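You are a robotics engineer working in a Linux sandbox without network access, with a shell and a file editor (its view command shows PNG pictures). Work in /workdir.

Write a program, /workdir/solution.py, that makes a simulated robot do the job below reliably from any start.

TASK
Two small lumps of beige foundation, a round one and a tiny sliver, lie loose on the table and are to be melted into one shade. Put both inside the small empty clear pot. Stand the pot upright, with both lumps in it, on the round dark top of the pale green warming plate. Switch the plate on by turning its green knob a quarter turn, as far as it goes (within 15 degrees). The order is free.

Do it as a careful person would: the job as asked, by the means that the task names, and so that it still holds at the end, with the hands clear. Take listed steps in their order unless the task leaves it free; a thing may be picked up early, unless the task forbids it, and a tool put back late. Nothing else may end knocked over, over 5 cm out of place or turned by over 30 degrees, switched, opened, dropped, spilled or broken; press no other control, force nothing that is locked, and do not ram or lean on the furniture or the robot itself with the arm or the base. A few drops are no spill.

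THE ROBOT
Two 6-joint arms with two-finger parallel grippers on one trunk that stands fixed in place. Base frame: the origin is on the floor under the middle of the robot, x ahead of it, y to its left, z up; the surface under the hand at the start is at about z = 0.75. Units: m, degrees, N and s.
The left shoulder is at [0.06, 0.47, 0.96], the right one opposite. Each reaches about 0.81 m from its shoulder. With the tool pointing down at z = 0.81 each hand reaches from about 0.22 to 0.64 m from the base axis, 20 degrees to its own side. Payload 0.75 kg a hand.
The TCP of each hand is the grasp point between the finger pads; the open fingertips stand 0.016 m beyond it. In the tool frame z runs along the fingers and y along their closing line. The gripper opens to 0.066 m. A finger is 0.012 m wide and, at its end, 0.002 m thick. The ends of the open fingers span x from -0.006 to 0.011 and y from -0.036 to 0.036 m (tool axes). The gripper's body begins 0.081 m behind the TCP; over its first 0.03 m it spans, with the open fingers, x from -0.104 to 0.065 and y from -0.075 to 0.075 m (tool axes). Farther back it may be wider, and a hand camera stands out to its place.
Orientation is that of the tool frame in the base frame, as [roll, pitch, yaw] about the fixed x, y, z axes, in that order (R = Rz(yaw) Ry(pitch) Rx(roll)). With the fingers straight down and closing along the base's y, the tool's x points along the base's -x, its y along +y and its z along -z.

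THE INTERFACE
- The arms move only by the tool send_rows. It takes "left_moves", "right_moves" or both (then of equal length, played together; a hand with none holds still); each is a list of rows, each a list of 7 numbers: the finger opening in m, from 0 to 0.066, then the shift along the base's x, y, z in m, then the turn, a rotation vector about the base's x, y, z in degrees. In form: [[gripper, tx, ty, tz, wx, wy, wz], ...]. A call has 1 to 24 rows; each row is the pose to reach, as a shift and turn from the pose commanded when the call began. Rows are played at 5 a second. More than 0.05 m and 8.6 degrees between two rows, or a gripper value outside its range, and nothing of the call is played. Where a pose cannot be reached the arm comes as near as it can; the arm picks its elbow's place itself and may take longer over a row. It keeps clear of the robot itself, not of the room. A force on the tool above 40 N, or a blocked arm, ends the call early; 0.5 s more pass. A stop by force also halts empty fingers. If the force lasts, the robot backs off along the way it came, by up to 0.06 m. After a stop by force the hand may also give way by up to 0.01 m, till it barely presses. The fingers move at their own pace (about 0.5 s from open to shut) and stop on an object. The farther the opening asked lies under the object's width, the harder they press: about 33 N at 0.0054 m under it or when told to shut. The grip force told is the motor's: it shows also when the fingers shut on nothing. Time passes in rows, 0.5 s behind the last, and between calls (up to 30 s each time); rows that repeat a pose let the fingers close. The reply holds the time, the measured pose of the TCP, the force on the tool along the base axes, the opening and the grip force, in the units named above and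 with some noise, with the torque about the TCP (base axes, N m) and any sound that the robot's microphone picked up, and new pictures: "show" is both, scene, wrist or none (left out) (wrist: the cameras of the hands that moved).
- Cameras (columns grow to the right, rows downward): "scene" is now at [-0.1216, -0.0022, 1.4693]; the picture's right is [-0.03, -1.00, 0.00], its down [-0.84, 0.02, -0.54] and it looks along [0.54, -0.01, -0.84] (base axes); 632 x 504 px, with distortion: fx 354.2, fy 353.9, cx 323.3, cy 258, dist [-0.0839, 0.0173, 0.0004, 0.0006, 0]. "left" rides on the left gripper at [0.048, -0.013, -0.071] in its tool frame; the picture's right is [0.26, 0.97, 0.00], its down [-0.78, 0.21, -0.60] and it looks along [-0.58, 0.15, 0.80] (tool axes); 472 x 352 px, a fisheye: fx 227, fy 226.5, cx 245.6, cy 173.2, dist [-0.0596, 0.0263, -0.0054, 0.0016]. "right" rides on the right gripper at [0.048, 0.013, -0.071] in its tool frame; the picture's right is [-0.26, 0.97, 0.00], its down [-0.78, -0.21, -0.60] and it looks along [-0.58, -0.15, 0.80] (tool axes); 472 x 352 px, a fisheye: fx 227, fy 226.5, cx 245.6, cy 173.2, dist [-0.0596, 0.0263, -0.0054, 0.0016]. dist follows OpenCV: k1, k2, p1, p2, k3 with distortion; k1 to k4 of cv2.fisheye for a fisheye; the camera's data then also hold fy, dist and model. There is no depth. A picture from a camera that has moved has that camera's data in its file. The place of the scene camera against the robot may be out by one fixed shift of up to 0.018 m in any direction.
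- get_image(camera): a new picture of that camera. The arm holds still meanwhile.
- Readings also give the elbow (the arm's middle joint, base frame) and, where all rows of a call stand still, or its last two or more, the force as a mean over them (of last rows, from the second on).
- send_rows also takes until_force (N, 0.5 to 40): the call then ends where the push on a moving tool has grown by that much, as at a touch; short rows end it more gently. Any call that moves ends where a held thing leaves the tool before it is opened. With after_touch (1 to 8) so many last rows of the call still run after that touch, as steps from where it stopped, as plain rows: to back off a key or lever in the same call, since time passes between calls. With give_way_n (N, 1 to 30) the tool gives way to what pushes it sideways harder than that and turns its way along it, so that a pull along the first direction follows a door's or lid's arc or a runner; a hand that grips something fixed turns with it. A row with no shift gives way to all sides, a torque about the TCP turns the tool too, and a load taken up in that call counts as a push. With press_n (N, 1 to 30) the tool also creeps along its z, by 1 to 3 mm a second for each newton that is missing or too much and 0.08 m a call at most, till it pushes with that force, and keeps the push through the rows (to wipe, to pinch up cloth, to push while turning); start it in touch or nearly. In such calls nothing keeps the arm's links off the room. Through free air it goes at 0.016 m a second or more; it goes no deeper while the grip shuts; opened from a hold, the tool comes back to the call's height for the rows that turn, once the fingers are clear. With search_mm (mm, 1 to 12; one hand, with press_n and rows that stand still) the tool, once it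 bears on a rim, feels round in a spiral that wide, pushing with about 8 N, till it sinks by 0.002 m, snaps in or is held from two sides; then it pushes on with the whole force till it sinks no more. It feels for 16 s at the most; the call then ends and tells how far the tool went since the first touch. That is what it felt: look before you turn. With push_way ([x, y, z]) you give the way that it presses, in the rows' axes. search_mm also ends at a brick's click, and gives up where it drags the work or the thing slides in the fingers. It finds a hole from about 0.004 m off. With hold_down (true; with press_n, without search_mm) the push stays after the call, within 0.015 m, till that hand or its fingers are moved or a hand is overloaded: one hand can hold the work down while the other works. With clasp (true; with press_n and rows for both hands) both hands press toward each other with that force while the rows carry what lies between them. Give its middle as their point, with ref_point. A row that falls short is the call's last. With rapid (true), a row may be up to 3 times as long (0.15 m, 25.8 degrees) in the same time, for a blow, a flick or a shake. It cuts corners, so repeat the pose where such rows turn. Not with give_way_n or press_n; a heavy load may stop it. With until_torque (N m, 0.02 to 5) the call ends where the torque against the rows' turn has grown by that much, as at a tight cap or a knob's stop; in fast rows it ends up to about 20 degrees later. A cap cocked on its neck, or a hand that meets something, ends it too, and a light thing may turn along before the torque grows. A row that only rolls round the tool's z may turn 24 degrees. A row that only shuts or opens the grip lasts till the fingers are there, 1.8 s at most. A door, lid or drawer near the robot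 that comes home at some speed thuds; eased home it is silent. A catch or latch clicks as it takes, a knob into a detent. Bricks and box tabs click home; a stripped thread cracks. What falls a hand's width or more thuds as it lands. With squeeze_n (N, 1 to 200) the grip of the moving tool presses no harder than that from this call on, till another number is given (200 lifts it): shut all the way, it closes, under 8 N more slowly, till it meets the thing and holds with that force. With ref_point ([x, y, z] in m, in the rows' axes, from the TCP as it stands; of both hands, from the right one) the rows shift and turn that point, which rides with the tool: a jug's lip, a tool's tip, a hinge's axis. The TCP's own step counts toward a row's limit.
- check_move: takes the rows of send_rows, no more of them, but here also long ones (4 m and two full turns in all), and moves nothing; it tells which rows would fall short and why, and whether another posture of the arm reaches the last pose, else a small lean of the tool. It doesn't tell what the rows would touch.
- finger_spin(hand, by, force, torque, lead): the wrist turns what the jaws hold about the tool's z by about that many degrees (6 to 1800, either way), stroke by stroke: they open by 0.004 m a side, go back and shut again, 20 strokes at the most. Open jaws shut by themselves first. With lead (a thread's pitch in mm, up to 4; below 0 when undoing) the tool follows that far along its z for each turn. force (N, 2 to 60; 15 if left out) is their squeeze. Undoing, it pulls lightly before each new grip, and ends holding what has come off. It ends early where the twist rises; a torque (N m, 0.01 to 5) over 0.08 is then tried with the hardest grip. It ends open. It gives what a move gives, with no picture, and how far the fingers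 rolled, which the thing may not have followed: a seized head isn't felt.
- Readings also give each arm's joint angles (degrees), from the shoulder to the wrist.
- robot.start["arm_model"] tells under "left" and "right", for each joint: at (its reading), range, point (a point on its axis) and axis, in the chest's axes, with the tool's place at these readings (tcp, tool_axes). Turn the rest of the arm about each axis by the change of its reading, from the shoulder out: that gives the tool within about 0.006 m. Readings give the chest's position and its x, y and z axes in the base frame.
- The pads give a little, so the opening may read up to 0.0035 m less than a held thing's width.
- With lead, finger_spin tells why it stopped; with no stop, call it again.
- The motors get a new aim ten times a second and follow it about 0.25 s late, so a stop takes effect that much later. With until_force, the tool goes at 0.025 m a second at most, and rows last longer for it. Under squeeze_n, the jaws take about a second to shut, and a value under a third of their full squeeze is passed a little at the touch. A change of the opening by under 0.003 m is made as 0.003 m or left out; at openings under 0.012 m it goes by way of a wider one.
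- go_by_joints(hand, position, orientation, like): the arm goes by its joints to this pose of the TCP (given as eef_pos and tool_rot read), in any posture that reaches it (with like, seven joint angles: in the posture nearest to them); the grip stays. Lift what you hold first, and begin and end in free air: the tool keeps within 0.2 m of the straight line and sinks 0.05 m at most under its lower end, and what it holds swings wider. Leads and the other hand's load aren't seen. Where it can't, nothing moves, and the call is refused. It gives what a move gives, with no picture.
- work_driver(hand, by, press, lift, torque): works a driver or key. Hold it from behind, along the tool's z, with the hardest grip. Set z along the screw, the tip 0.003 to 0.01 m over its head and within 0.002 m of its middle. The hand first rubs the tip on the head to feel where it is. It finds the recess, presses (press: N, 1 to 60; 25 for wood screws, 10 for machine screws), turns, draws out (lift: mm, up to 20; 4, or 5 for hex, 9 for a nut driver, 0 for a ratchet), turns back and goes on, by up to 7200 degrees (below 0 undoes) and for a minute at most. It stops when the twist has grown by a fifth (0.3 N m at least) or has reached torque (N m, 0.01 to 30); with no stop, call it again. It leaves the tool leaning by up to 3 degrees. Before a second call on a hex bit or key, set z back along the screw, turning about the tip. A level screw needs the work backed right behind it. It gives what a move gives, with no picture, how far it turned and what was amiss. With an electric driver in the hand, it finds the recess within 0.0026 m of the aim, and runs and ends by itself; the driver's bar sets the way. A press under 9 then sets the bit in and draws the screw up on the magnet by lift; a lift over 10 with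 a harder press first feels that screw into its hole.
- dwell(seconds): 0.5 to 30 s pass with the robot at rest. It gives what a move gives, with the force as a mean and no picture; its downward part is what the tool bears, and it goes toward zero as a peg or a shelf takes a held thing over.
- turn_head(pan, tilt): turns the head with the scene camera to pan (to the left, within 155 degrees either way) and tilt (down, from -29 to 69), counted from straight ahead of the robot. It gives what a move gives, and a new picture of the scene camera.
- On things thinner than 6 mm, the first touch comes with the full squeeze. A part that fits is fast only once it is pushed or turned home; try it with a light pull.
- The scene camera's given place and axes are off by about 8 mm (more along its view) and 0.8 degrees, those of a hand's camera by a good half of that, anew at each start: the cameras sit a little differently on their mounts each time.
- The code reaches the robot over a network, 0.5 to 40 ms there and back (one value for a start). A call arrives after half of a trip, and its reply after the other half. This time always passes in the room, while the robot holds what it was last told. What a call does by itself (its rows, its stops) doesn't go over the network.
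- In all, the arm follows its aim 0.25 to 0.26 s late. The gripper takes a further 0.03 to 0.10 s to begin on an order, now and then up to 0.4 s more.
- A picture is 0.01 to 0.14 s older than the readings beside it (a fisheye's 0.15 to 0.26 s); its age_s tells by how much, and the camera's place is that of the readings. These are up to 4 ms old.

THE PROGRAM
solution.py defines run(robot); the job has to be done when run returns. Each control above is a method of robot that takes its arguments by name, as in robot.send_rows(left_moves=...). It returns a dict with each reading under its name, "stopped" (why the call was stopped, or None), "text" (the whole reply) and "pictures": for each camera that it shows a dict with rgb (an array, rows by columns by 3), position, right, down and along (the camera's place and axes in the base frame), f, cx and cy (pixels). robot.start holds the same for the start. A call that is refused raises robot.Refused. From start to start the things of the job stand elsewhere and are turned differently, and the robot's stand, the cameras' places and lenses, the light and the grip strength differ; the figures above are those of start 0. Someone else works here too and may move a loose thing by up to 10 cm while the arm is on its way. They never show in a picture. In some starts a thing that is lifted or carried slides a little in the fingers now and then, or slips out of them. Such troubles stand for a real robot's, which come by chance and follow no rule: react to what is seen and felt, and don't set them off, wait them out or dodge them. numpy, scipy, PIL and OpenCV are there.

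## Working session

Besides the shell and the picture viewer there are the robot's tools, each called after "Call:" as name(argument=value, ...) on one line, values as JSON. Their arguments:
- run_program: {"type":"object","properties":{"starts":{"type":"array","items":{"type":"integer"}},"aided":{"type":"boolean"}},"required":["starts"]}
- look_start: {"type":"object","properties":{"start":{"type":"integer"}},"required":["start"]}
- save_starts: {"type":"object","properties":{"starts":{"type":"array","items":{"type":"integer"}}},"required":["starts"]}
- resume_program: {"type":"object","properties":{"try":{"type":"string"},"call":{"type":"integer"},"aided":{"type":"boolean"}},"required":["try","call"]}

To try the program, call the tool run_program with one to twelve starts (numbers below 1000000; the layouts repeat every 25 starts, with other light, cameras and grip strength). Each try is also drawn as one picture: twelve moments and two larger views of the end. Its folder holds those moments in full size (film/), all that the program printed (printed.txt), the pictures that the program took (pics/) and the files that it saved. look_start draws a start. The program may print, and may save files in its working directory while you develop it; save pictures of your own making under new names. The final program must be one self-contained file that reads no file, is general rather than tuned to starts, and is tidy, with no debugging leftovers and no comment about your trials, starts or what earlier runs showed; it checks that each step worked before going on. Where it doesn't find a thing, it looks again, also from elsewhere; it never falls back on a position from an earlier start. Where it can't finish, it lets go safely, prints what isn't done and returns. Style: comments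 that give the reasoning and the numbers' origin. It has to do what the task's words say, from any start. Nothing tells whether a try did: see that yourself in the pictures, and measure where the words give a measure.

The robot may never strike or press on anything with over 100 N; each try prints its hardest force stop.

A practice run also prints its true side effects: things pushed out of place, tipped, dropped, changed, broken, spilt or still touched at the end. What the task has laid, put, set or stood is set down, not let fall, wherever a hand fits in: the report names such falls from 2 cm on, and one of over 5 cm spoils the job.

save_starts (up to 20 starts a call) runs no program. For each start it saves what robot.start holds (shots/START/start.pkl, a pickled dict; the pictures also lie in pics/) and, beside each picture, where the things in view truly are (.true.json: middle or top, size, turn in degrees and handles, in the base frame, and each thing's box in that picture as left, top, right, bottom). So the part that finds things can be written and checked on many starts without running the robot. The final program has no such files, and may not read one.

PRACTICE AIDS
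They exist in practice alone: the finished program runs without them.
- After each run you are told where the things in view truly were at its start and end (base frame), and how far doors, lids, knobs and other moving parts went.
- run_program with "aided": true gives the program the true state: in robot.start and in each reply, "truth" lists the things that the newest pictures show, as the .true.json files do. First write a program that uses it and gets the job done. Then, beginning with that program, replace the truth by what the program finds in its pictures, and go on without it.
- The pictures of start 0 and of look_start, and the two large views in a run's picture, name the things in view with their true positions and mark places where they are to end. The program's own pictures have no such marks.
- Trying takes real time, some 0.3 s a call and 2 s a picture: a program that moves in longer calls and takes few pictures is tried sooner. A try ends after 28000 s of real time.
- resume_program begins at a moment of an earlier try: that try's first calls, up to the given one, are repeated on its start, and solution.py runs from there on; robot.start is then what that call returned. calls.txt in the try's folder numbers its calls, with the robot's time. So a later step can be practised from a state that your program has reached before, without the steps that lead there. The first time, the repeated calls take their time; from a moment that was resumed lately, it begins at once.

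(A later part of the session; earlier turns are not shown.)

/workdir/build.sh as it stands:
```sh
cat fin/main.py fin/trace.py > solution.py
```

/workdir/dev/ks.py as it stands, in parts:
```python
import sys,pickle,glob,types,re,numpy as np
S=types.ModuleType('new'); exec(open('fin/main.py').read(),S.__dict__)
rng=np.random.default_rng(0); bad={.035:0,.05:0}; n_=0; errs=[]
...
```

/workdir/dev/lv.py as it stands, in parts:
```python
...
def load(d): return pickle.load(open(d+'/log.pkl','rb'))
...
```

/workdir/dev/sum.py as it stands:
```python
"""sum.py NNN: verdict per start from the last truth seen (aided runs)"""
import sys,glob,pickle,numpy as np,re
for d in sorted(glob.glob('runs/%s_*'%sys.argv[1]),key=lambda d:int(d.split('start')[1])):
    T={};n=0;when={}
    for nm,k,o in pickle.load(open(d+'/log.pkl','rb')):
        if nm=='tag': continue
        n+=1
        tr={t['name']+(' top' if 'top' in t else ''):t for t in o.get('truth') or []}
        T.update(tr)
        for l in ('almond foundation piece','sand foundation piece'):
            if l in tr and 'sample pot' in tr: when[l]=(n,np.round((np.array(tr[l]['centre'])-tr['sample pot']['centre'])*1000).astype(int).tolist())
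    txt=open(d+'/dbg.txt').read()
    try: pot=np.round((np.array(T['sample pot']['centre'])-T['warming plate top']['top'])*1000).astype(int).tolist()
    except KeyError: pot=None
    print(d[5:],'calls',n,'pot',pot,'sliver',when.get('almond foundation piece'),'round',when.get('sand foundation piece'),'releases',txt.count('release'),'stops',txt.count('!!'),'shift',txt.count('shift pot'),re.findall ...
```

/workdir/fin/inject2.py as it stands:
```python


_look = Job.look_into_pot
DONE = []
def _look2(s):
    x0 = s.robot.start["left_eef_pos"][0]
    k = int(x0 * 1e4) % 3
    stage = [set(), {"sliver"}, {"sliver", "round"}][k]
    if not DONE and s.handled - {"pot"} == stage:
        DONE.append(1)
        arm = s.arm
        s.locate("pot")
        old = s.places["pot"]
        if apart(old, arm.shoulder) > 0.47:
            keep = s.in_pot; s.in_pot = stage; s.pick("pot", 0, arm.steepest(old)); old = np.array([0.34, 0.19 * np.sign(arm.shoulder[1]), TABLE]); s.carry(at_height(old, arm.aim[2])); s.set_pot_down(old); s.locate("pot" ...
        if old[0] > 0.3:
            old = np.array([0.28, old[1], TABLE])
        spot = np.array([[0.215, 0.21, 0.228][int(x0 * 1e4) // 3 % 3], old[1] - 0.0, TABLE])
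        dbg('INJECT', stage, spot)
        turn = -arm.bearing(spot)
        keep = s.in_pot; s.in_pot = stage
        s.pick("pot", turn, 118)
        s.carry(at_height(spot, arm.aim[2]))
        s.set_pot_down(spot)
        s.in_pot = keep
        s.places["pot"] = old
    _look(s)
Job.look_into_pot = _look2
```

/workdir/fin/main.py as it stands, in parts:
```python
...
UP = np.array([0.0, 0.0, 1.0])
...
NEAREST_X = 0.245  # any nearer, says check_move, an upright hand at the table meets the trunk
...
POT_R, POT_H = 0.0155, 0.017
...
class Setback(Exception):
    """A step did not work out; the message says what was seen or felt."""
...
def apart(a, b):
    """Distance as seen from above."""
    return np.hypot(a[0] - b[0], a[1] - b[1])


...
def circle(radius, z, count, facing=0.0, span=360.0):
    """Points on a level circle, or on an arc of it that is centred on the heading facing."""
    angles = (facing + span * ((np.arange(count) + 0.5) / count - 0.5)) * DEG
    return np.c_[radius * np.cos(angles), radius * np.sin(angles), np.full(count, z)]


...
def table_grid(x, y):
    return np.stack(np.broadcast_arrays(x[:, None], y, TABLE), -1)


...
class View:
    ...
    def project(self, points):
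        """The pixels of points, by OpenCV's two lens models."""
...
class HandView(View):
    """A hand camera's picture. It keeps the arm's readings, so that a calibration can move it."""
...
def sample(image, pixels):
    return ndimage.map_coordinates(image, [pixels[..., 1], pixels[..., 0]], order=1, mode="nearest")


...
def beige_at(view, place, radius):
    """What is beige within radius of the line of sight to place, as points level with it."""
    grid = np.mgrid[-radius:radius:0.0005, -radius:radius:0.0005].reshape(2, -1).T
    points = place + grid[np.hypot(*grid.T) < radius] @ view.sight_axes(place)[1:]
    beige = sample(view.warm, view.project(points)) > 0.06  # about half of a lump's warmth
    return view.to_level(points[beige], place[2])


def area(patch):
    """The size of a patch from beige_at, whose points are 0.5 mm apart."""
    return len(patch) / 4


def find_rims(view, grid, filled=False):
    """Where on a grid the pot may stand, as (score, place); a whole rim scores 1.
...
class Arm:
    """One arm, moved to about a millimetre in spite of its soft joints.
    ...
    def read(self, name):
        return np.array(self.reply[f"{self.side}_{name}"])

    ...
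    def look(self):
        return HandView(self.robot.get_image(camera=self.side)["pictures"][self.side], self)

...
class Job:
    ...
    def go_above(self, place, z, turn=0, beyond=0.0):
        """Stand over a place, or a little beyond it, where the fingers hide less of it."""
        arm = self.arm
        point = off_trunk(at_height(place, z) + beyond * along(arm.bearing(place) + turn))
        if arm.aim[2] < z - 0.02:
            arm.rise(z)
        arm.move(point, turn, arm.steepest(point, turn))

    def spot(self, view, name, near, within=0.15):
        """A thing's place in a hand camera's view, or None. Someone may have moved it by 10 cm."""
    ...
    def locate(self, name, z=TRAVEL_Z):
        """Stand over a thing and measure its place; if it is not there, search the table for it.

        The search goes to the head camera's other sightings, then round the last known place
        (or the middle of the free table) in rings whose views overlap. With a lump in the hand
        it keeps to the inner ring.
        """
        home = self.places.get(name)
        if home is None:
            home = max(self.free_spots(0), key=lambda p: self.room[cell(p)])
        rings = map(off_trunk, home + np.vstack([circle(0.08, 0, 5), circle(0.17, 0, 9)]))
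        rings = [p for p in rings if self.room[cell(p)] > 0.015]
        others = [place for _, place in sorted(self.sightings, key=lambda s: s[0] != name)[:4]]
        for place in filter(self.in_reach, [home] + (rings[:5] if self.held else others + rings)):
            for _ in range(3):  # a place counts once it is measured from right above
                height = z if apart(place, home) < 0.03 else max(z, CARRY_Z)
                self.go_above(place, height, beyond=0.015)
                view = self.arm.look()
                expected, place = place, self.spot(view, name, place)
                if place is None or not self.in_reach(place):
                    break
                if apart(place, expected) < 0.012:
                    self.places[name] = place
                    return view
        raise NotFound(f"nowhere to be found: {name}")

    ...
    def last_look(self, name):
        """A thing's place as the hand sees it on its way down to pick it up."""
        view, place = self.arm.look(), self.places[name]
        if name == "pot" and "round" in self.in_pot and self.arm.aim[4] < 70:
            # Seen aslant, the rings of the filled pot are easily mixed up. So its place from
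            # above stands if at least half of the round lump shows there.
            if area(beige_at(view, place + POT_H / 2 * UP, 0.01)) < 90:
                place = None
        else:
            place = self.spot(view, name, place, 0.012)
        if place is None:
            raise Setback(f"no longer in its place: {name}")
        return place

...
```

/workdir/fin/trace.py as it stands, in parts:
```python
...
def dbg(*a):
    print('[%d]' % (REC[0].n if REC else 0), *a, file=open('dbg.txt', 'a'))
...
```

View /workdir/dev/v.png

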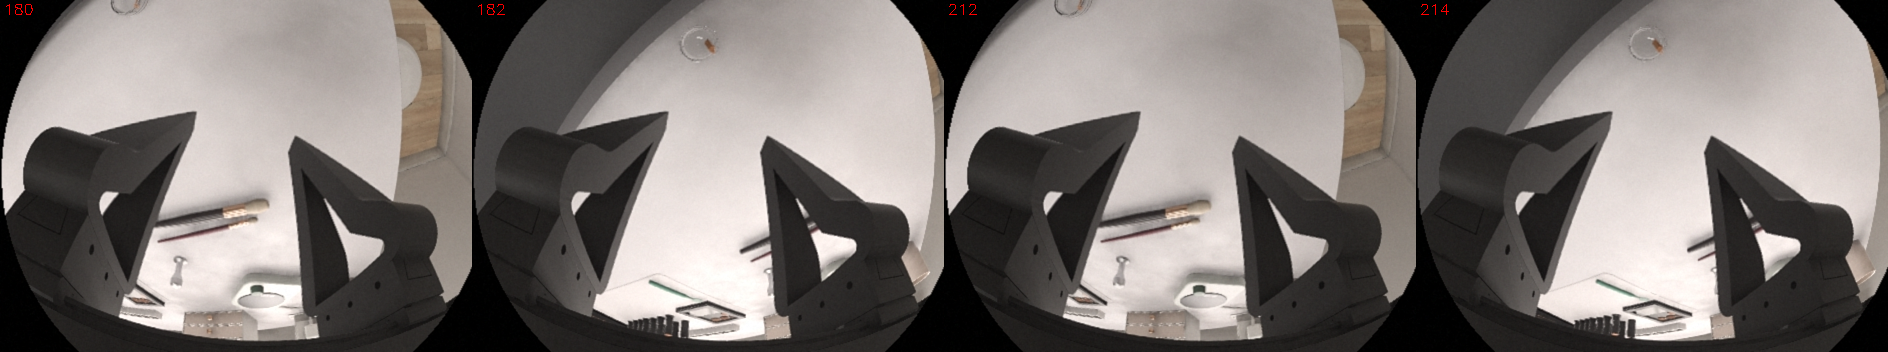

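```bash
cd /workdir && cat > dev/rimscore.py <<'E'
import sys,pickle,glob,re,numpy as np,cv2
sys.path.insert(0,'/workdir/fin')
import main as M
from multiprocessing import Pool
def one(run):
    L=pickle.load(open(run+'/log.pkl','rb')); D=open(run+'/dbg.txt').read()
    m=re.search(r'calib \[(.*?)\] \[(.*?)\] (\S+)',D)
    if not m: return []
    side='left' if any('left_moves' in k for n,k,o in L) else 'right'
    class R: start=L[0][2]
    a=M.Arm(R,side); a.camera_shift=np.array(m[1].split(),float)/1000; a.offsets=np.array(m[2].split(),float)*M.DEG; a.lift=float(m[3])/1000
    out=[];last=None
    for mm in re.finditer(r'\[(\d+)\] spot pot (None|\[.*?\]) true \[(.*?)\]',D):
        i=int(mm[1]); t=np.array(mm[3].split(),float)/1000
        if mm[2]!='None': last=(np.array(mm[2][1:-1].split(),float)/1000,t)
        if last is None or M.apart(last[1],t)>0.003: continue
        a.reply=[o for n,k,o in L[:i] if n in('send_rows','go_by_joints')][-1]
        v=M.HandView(L[i][2]['pictures'][side],a); p=last[0]
        if M.apart(a.tip(),p)>0.05: continue
        out.append((run,i,v,p,a.tip()))
    res=[]
    for run,i,v,p,tip in out:
        sp=np.arange(-0.04,0.04,0.001)
        sc=max([s for f in (False,True) for s,q in M.find_rims(v,M.table_grid(p[0]+sp,p[1]+sp),f) if M.apart(q,p)<0.006]+[0])
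        px=v.project(p+0.014*M.UP)
        res.append((round(float(sc),2),run[5:],i,round((tip[2]-.75)*1000),round(M.apart(v.place,p)*1000),round(float(np.median(M.sample(v.grey,v.project(p+M.circle(0.02,0.014,20))))/v.white),2)))
    return res
runs=[r for p in sys.argv[1:] for r in sorted(glob.glob('runs/%s*'%p))]
with Pool(4) as p: R=sum(p.map(one,runs),[])
R.sort(); print(len(R),np.percentile([r[0] for r in R],[1,5,25,50]))
for r in [r for r in R if '054_start36' not in r[1]][:14]+[r for r in R if '054_start36' in r[1]][:3]: print(r)
E
python dev/rimscore.py 046 048 049 054
```

```text
297 [0.16  0.268 0.51  0.74 ]
(0.0, '046_start91', 111, 20, 49, 0.81)
(0.25, '048_start202', 161, 19, 51, 0.82)
(0.25, '048_start208', 204, 19, 54, 0.79)
(0.26, '046_start91', 173, 21, 51, 0.79)
(0.28, '046_start91', 181, 21, 51, 0.78)
(0.28, '054_start29', 163, 21, 47, 0.83)
(0.3, '046_start96', 158, 22, 48, 0.82)
(0.3, '049_start213', 144, 18, 47, 0.8)
(0.31, '049_start228', 150, 17, 45, 0.78)
(0.33, '049_start217', 190, 22, 40, 0.81)
(0.33, '049_start257', 299, 20, 47, 0.81)
(0.34, '049_start201', 205, 21, 46, 0.8)
(0.34, '049_start212', 174, 19, 60, 0.83)
(0.34, '049_start216', 155, 20, 48, 0.78)
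(0.15, '054_start36', 486, 87, 16, 0.74)
(0.16, '054_start36', 456, 87, 15, 0.73)
(0.16, '054_start36', 516, 86, 16, 0.74)
```

```bash
cd /workdir && python - <<'E'
s=open('fin/main.py').read()
def rep(a,b):
    global s
    assert s.count(a)==1,(s.count(a),a)
    s=s.replace(a,b)
rep('''                self.go_above(place, height, beyond=0.015)
''','''                # Kept off the trunk, an unturned hand has its camera right over the place, and
                # the pot's rim shows only aslant.
                turn = -35 * np.sign(self.arm.shoulder[1]) * (place[0] < NEAREST_X)
                self.go_above(place, height, turn, beyond=0.015)
''')
rep('''# a place counts once it is measured from right above''','''# a place counts once it is measured from close by''')
open('fin/main.py','w').write(s)
E
awk 'length>100' fin/main.py; cat fin/main.py fin/trace.py fin/inject2.py > solution.py
```

```text
(no output)
```

Call:
run_program(starts=[36,89], aided=true)

```text
start 36: the program ran to its end; ended at 506 s after 430 calls; force stops 0; side effects: none; picture: runs/055_start36/film.png
truly, at the start (base frame, m): almond foundation piece middle [0.269, 0.1, 0.753]; sample pot middle [0.305, 0.172, 0.758], turned -100.0 degrees; sand foundation piece middle [0.289, 0.02, 0.756]; warming plate top [0.681, 0.209, 0.774], turned -123.0 degrees; warming plate knob middle [0.61, 0.216, 0.779], turned to 0.0 degrees (shut 0.0, open 90.0); green cosmetic spatula middle [0.489, -0.067, 0.756], turned 6.0 degrees; foundation brush middle [0.435, 0.203, 0.757], turned 88.0 degrees; small lip brush middle [0.466, 0.19, 0.754], turned 93.0 degrees; metal tamper middle [0.525, 0.12, 0.775], turned -90.0 degrees; palette lid middle [0.64, -0.1, 0.762], turned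 to -0.0 degrees (shut 0.0, open 175.0); black makeup palette middle [0.64, -0.1, 0.756], turned -89.0 degrees; warming plate middle [0.67, 0.216, 0.762], turned -123.0 degrees; white work board middle [0.57, -0.245, 0.751], turned -88.0 degrees; sand cream pan middle [0.662, -0.073, 0.756], turned -90.0 degrees; sand foundation stick middle [0.613, -0.228, 0.784], turned 90.0 degrees
truly, at the end (base frame, m): sample pot middle [0.681, 0.209, 0.783], turned -72.0 degrees; sand foundation piece middle [0.678, 0.205, 0.783]; warming plate top [0.682, 0.208, 0.774], turned -125.0 degrees; warming plate knob middle [0.611, 0.219, 0.779], turned to 90.0 degrees (shut 0.0, open 90.0); foundation brush middle [0.435, 0.203, 0.757], turned 88.0 degrees; chestnut foundation middle [0.626, -0.415, 0.797], slid to -0.0 (shut 0.0, open 0.015); amber foundation middle [0.623, -0.379, 0.797], slid to -0.0 (shut 0.0, open 0.015); toffee foundation middle [0.617, -0.344, 0.797], slid to -0.0 (shut 0.0, open 0.015); small lip brush middle [0.466, 0.19, 0.754], turned 93.0 degrees; chestnut foundation stick middle [0.626, -0.415, 0.784], turned 90.0 degrees; cocoa foundation stick middle [0.63, -0.456, 0.784], turned 90.0 degrees; amber foundation stick middle [0.623, -0.379, 0.784], turned 90.0 degrees; toffee foundation stick middle [0.617, -0.344, 0.784], turned 90.0 degrees
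truly, parts that move: warming plate knob turns from 0 (shut) to 90 (open) degrees: 0 at the start, 0 to 90 on the way, 90 at the end; palette lid turns from 0 (shut) to 175 (open) degrees: -0 at the start, -0 to -0 on the way, -0 at the end; toffee foundation slides from 0 (shut) to 15 (open) mm: -0 at the start, -0 to -0 on the way, -0 at the end; honey foundation slides from 0 (shut) to 15 (open) mm: -0 at the start, -0 to -0 on the way, -0 at the end; sand stick twist base turns from 0 (shut) to 900 (open) degrees: -0 at the start, -0 to -0 on the way, -0 at the end; sand foundation slides from 0 (shut) to 15 (open) mm: -0 at the start, -0 to -0 on the way, -0 at the end; top organiser drawer slides from 0 (shut) to 90 (open) mm: 0 at the start, 0 to 0 on the way, 0 at the end; middle organiser drawer slides from 0 (shut) to 90 (open) mm: 0 at the start, 0 to 0 on the way, 0 at the end
Setback: no longer in its place: pot
Setback: no longer in its place: pot
Setback: no longer in its place: pot

start 89: the program ran to its end; ended at 431 s after 326 calls; force stops 0; side effects: none; picture: runs/055_start89/film.png
truly, at the start (base frame, m): almond foundation piece middle [0.319, 0.15, 0.753]; sample pot middle [0.285, 0.199, 0.758], turned 172.0 degrees; sand foundation piece middle [0.339, 0.07, 0.756]; warming plate top [0.706, 0.251, 0.774], turned -103.0 degrees; warming plate knob middle [0.637, 0.234, 0.779], turned to 0.0 degrees (shut 0.0, open 90.0); foundation brush middle [0.485, 0.253, 0.757], turned 88.0 degrees; green cosmetic spatula middle [0.539, -0.017, 0.756], turned 6.0 degrees; small lip brush middle [0.516, 0.24, 0.754], turned 93.0 degrees; metal tamper middle [0.575, 0.17, 0.775], turned -90.0 degrees; warming plate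 middle [0.693, 0.254, 0.762], turned -103.0 degrees
truly, at the end (base frame, m): sample pot middle [0.709, 0.238, 0.783], turned -147.0 degrees; sand foundation piece middle [0.712, 0.241, 0.786]; warming plate top [0.709, 0.245, 0.774], turned -105.0 degrees; warming plate knob middle [0.639, 0.231, 0.779], turned to 90.0 degrees (shut 0.0, open 90.0); foundation brush middle [0.485, 0.253, 0.757], turned 88.0 degrees; small lip brush middle [0.516, 0.24, 0.754], turned 93.0 degrees
truly, parts that move: warming plate knob turns from 0 (shut) to 90 (open) degrees: 0 at the start, 0 to 90 on the way, 90 at the end; palette lid turns from 0 (shut) to 175 (open) degrees: -0 at the start, -0 to -0 on the way, -0 at the end; sand foundation slides from 0 (shut) to 15 (open) mm: -0 at the start, -0 to -0 on the way, -0 at the end; sand stick twist base turns from 0 (shut) to 900 (open) degrees: -0 at the start, -0 to -0 on the way, -0 at the end; top organiser drawer slides from 0 (shut) to 90 (open) mm: 0 at the start, 0 to 0 on the way, 0 at the end; middle organiser drawer slides from 0 (shut) to 90 (open) mm: 0 at the start, 0 to 0 on the way, 0 at the end; bottom organiser drawer slides from 0 (shut) to 90 (open) mm: 0 at the start, 0 to 0 on the way, 0 at the end
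```

```bash
cd /workdir && python dev/sum.py 055 | cut -c1-200; for s in 36 89; do echo == $s; grep -A32 INJECT runs/055_start$s/dbg.txt | grep -v "None\|touch" | sed -n '5,12p' | cut -c1-150; done; python dev/rimscore.py 055 | head -8
```

```text
055_start36 calls 431 pot [-1, 1, 9] sliver (431, [3, 8, 1]) round (431, [-3, -4, 0]) releases 2 stops 0 shift 4 [('[186]', "Setback('no longer in its place: pot') "), ('[221]', "Setback('no longer in
055_start89 calls 327 pot [0, -7, 9] sliver (274, [4, 8, -3]) round (327, [3, 3, 3]) releases 2 stops 0 shift 1 []
== 36
[127] set down at [215.  181.4 750. ]
[157] spot pot [208.4 188.8 750. ] true [200. 181. 758.] 
[159] spot pot [209.2 188.2 750. ] true [200. 181. 758.] 
[159] shift pot
[182] pick ('pot', np.float64(62.100131339224525), 108)
[186] SETBACK Setback('no longer in its place: pot') 
[192] survey [('round', [302.0, 28.0]), ('sliver', [486.0, 126.0]), ('sliver', [305.0, 28.0]), ('sliver', [453.0, 138.0]), ('round', [298.0, 28.0])] [
[194] spot pot [209.  188.6 750. ] true [200. 181. 758.] 
== 89
[134] set down at [215.  195.8 750. ]
[166] spot pot [208.9 206.5 750. ] true [218. 205. 758.] 
[168] spot pot [211.8 203.8 750. ] true [218. 205. 758.] 
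[168] shift pot
[191] pick ('pot', np.float64(60.285911037076694), 108)
[195] spot pot [209.8 200.5 750. ] true [218. 205. 758.] 
[209] picked pot 29.9
[212] set down at [330. 220. 750.]
28 [0.3027 0.31   0.505  0.64  ]
(0.3, '055_start36', 186, 39, 17, 0.86)
(0.31, '055_start36', 221, 40, 19, 0.85)
(0.31, '055_start36', 256, 39, 21, 0.86)
(0.34, '055_start36', 291, 40, 17, 0.87)
(0.4, '055_start89', 105, 18, 47, 0.79)
(0.43, '055_start36', 98, 16, 47, 0.79)
(0.43, '055_start36', 111, 39, 12, 0.98)
```

```bash
cd /workdir && python - <<'E'
s=open('fin/main.py').read()
old=s[s.index('        view, place = self.arm.look(), self.places[name]\n'):s.index('        if place is None:\n            raise Setback(f"no longer in its place')]
new='''        place, dip = self.places[name], self.arm.aim[4]
        if name == "pot" and dip > 90:
            return place  # the camera is right over the pot, where its rim does not show
        view = self.arm.look()
        if name == "pot" and "round" in self.in_pot and dip < 70:
            # Seen aslant, the rings of the filled pot are easily mixed up. So its place from
            # above stands if at least half of the round lump shows there.
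            if area(beige_at(view, place + POT_H / 2 * UP, 0.01)) < 90:
                place = None
        else:
            place = self.spot(view, name, place, 0.012)
'''
s=s.replace(old,new).replace("# Seen aslant, the rings of the filled pot","# From low down, the rings of the filled pot")
open('fin/main.py','w').write(s)
E
awk 'length>100' fin/main.py; sh build.sh
```

```text
(no output)
```

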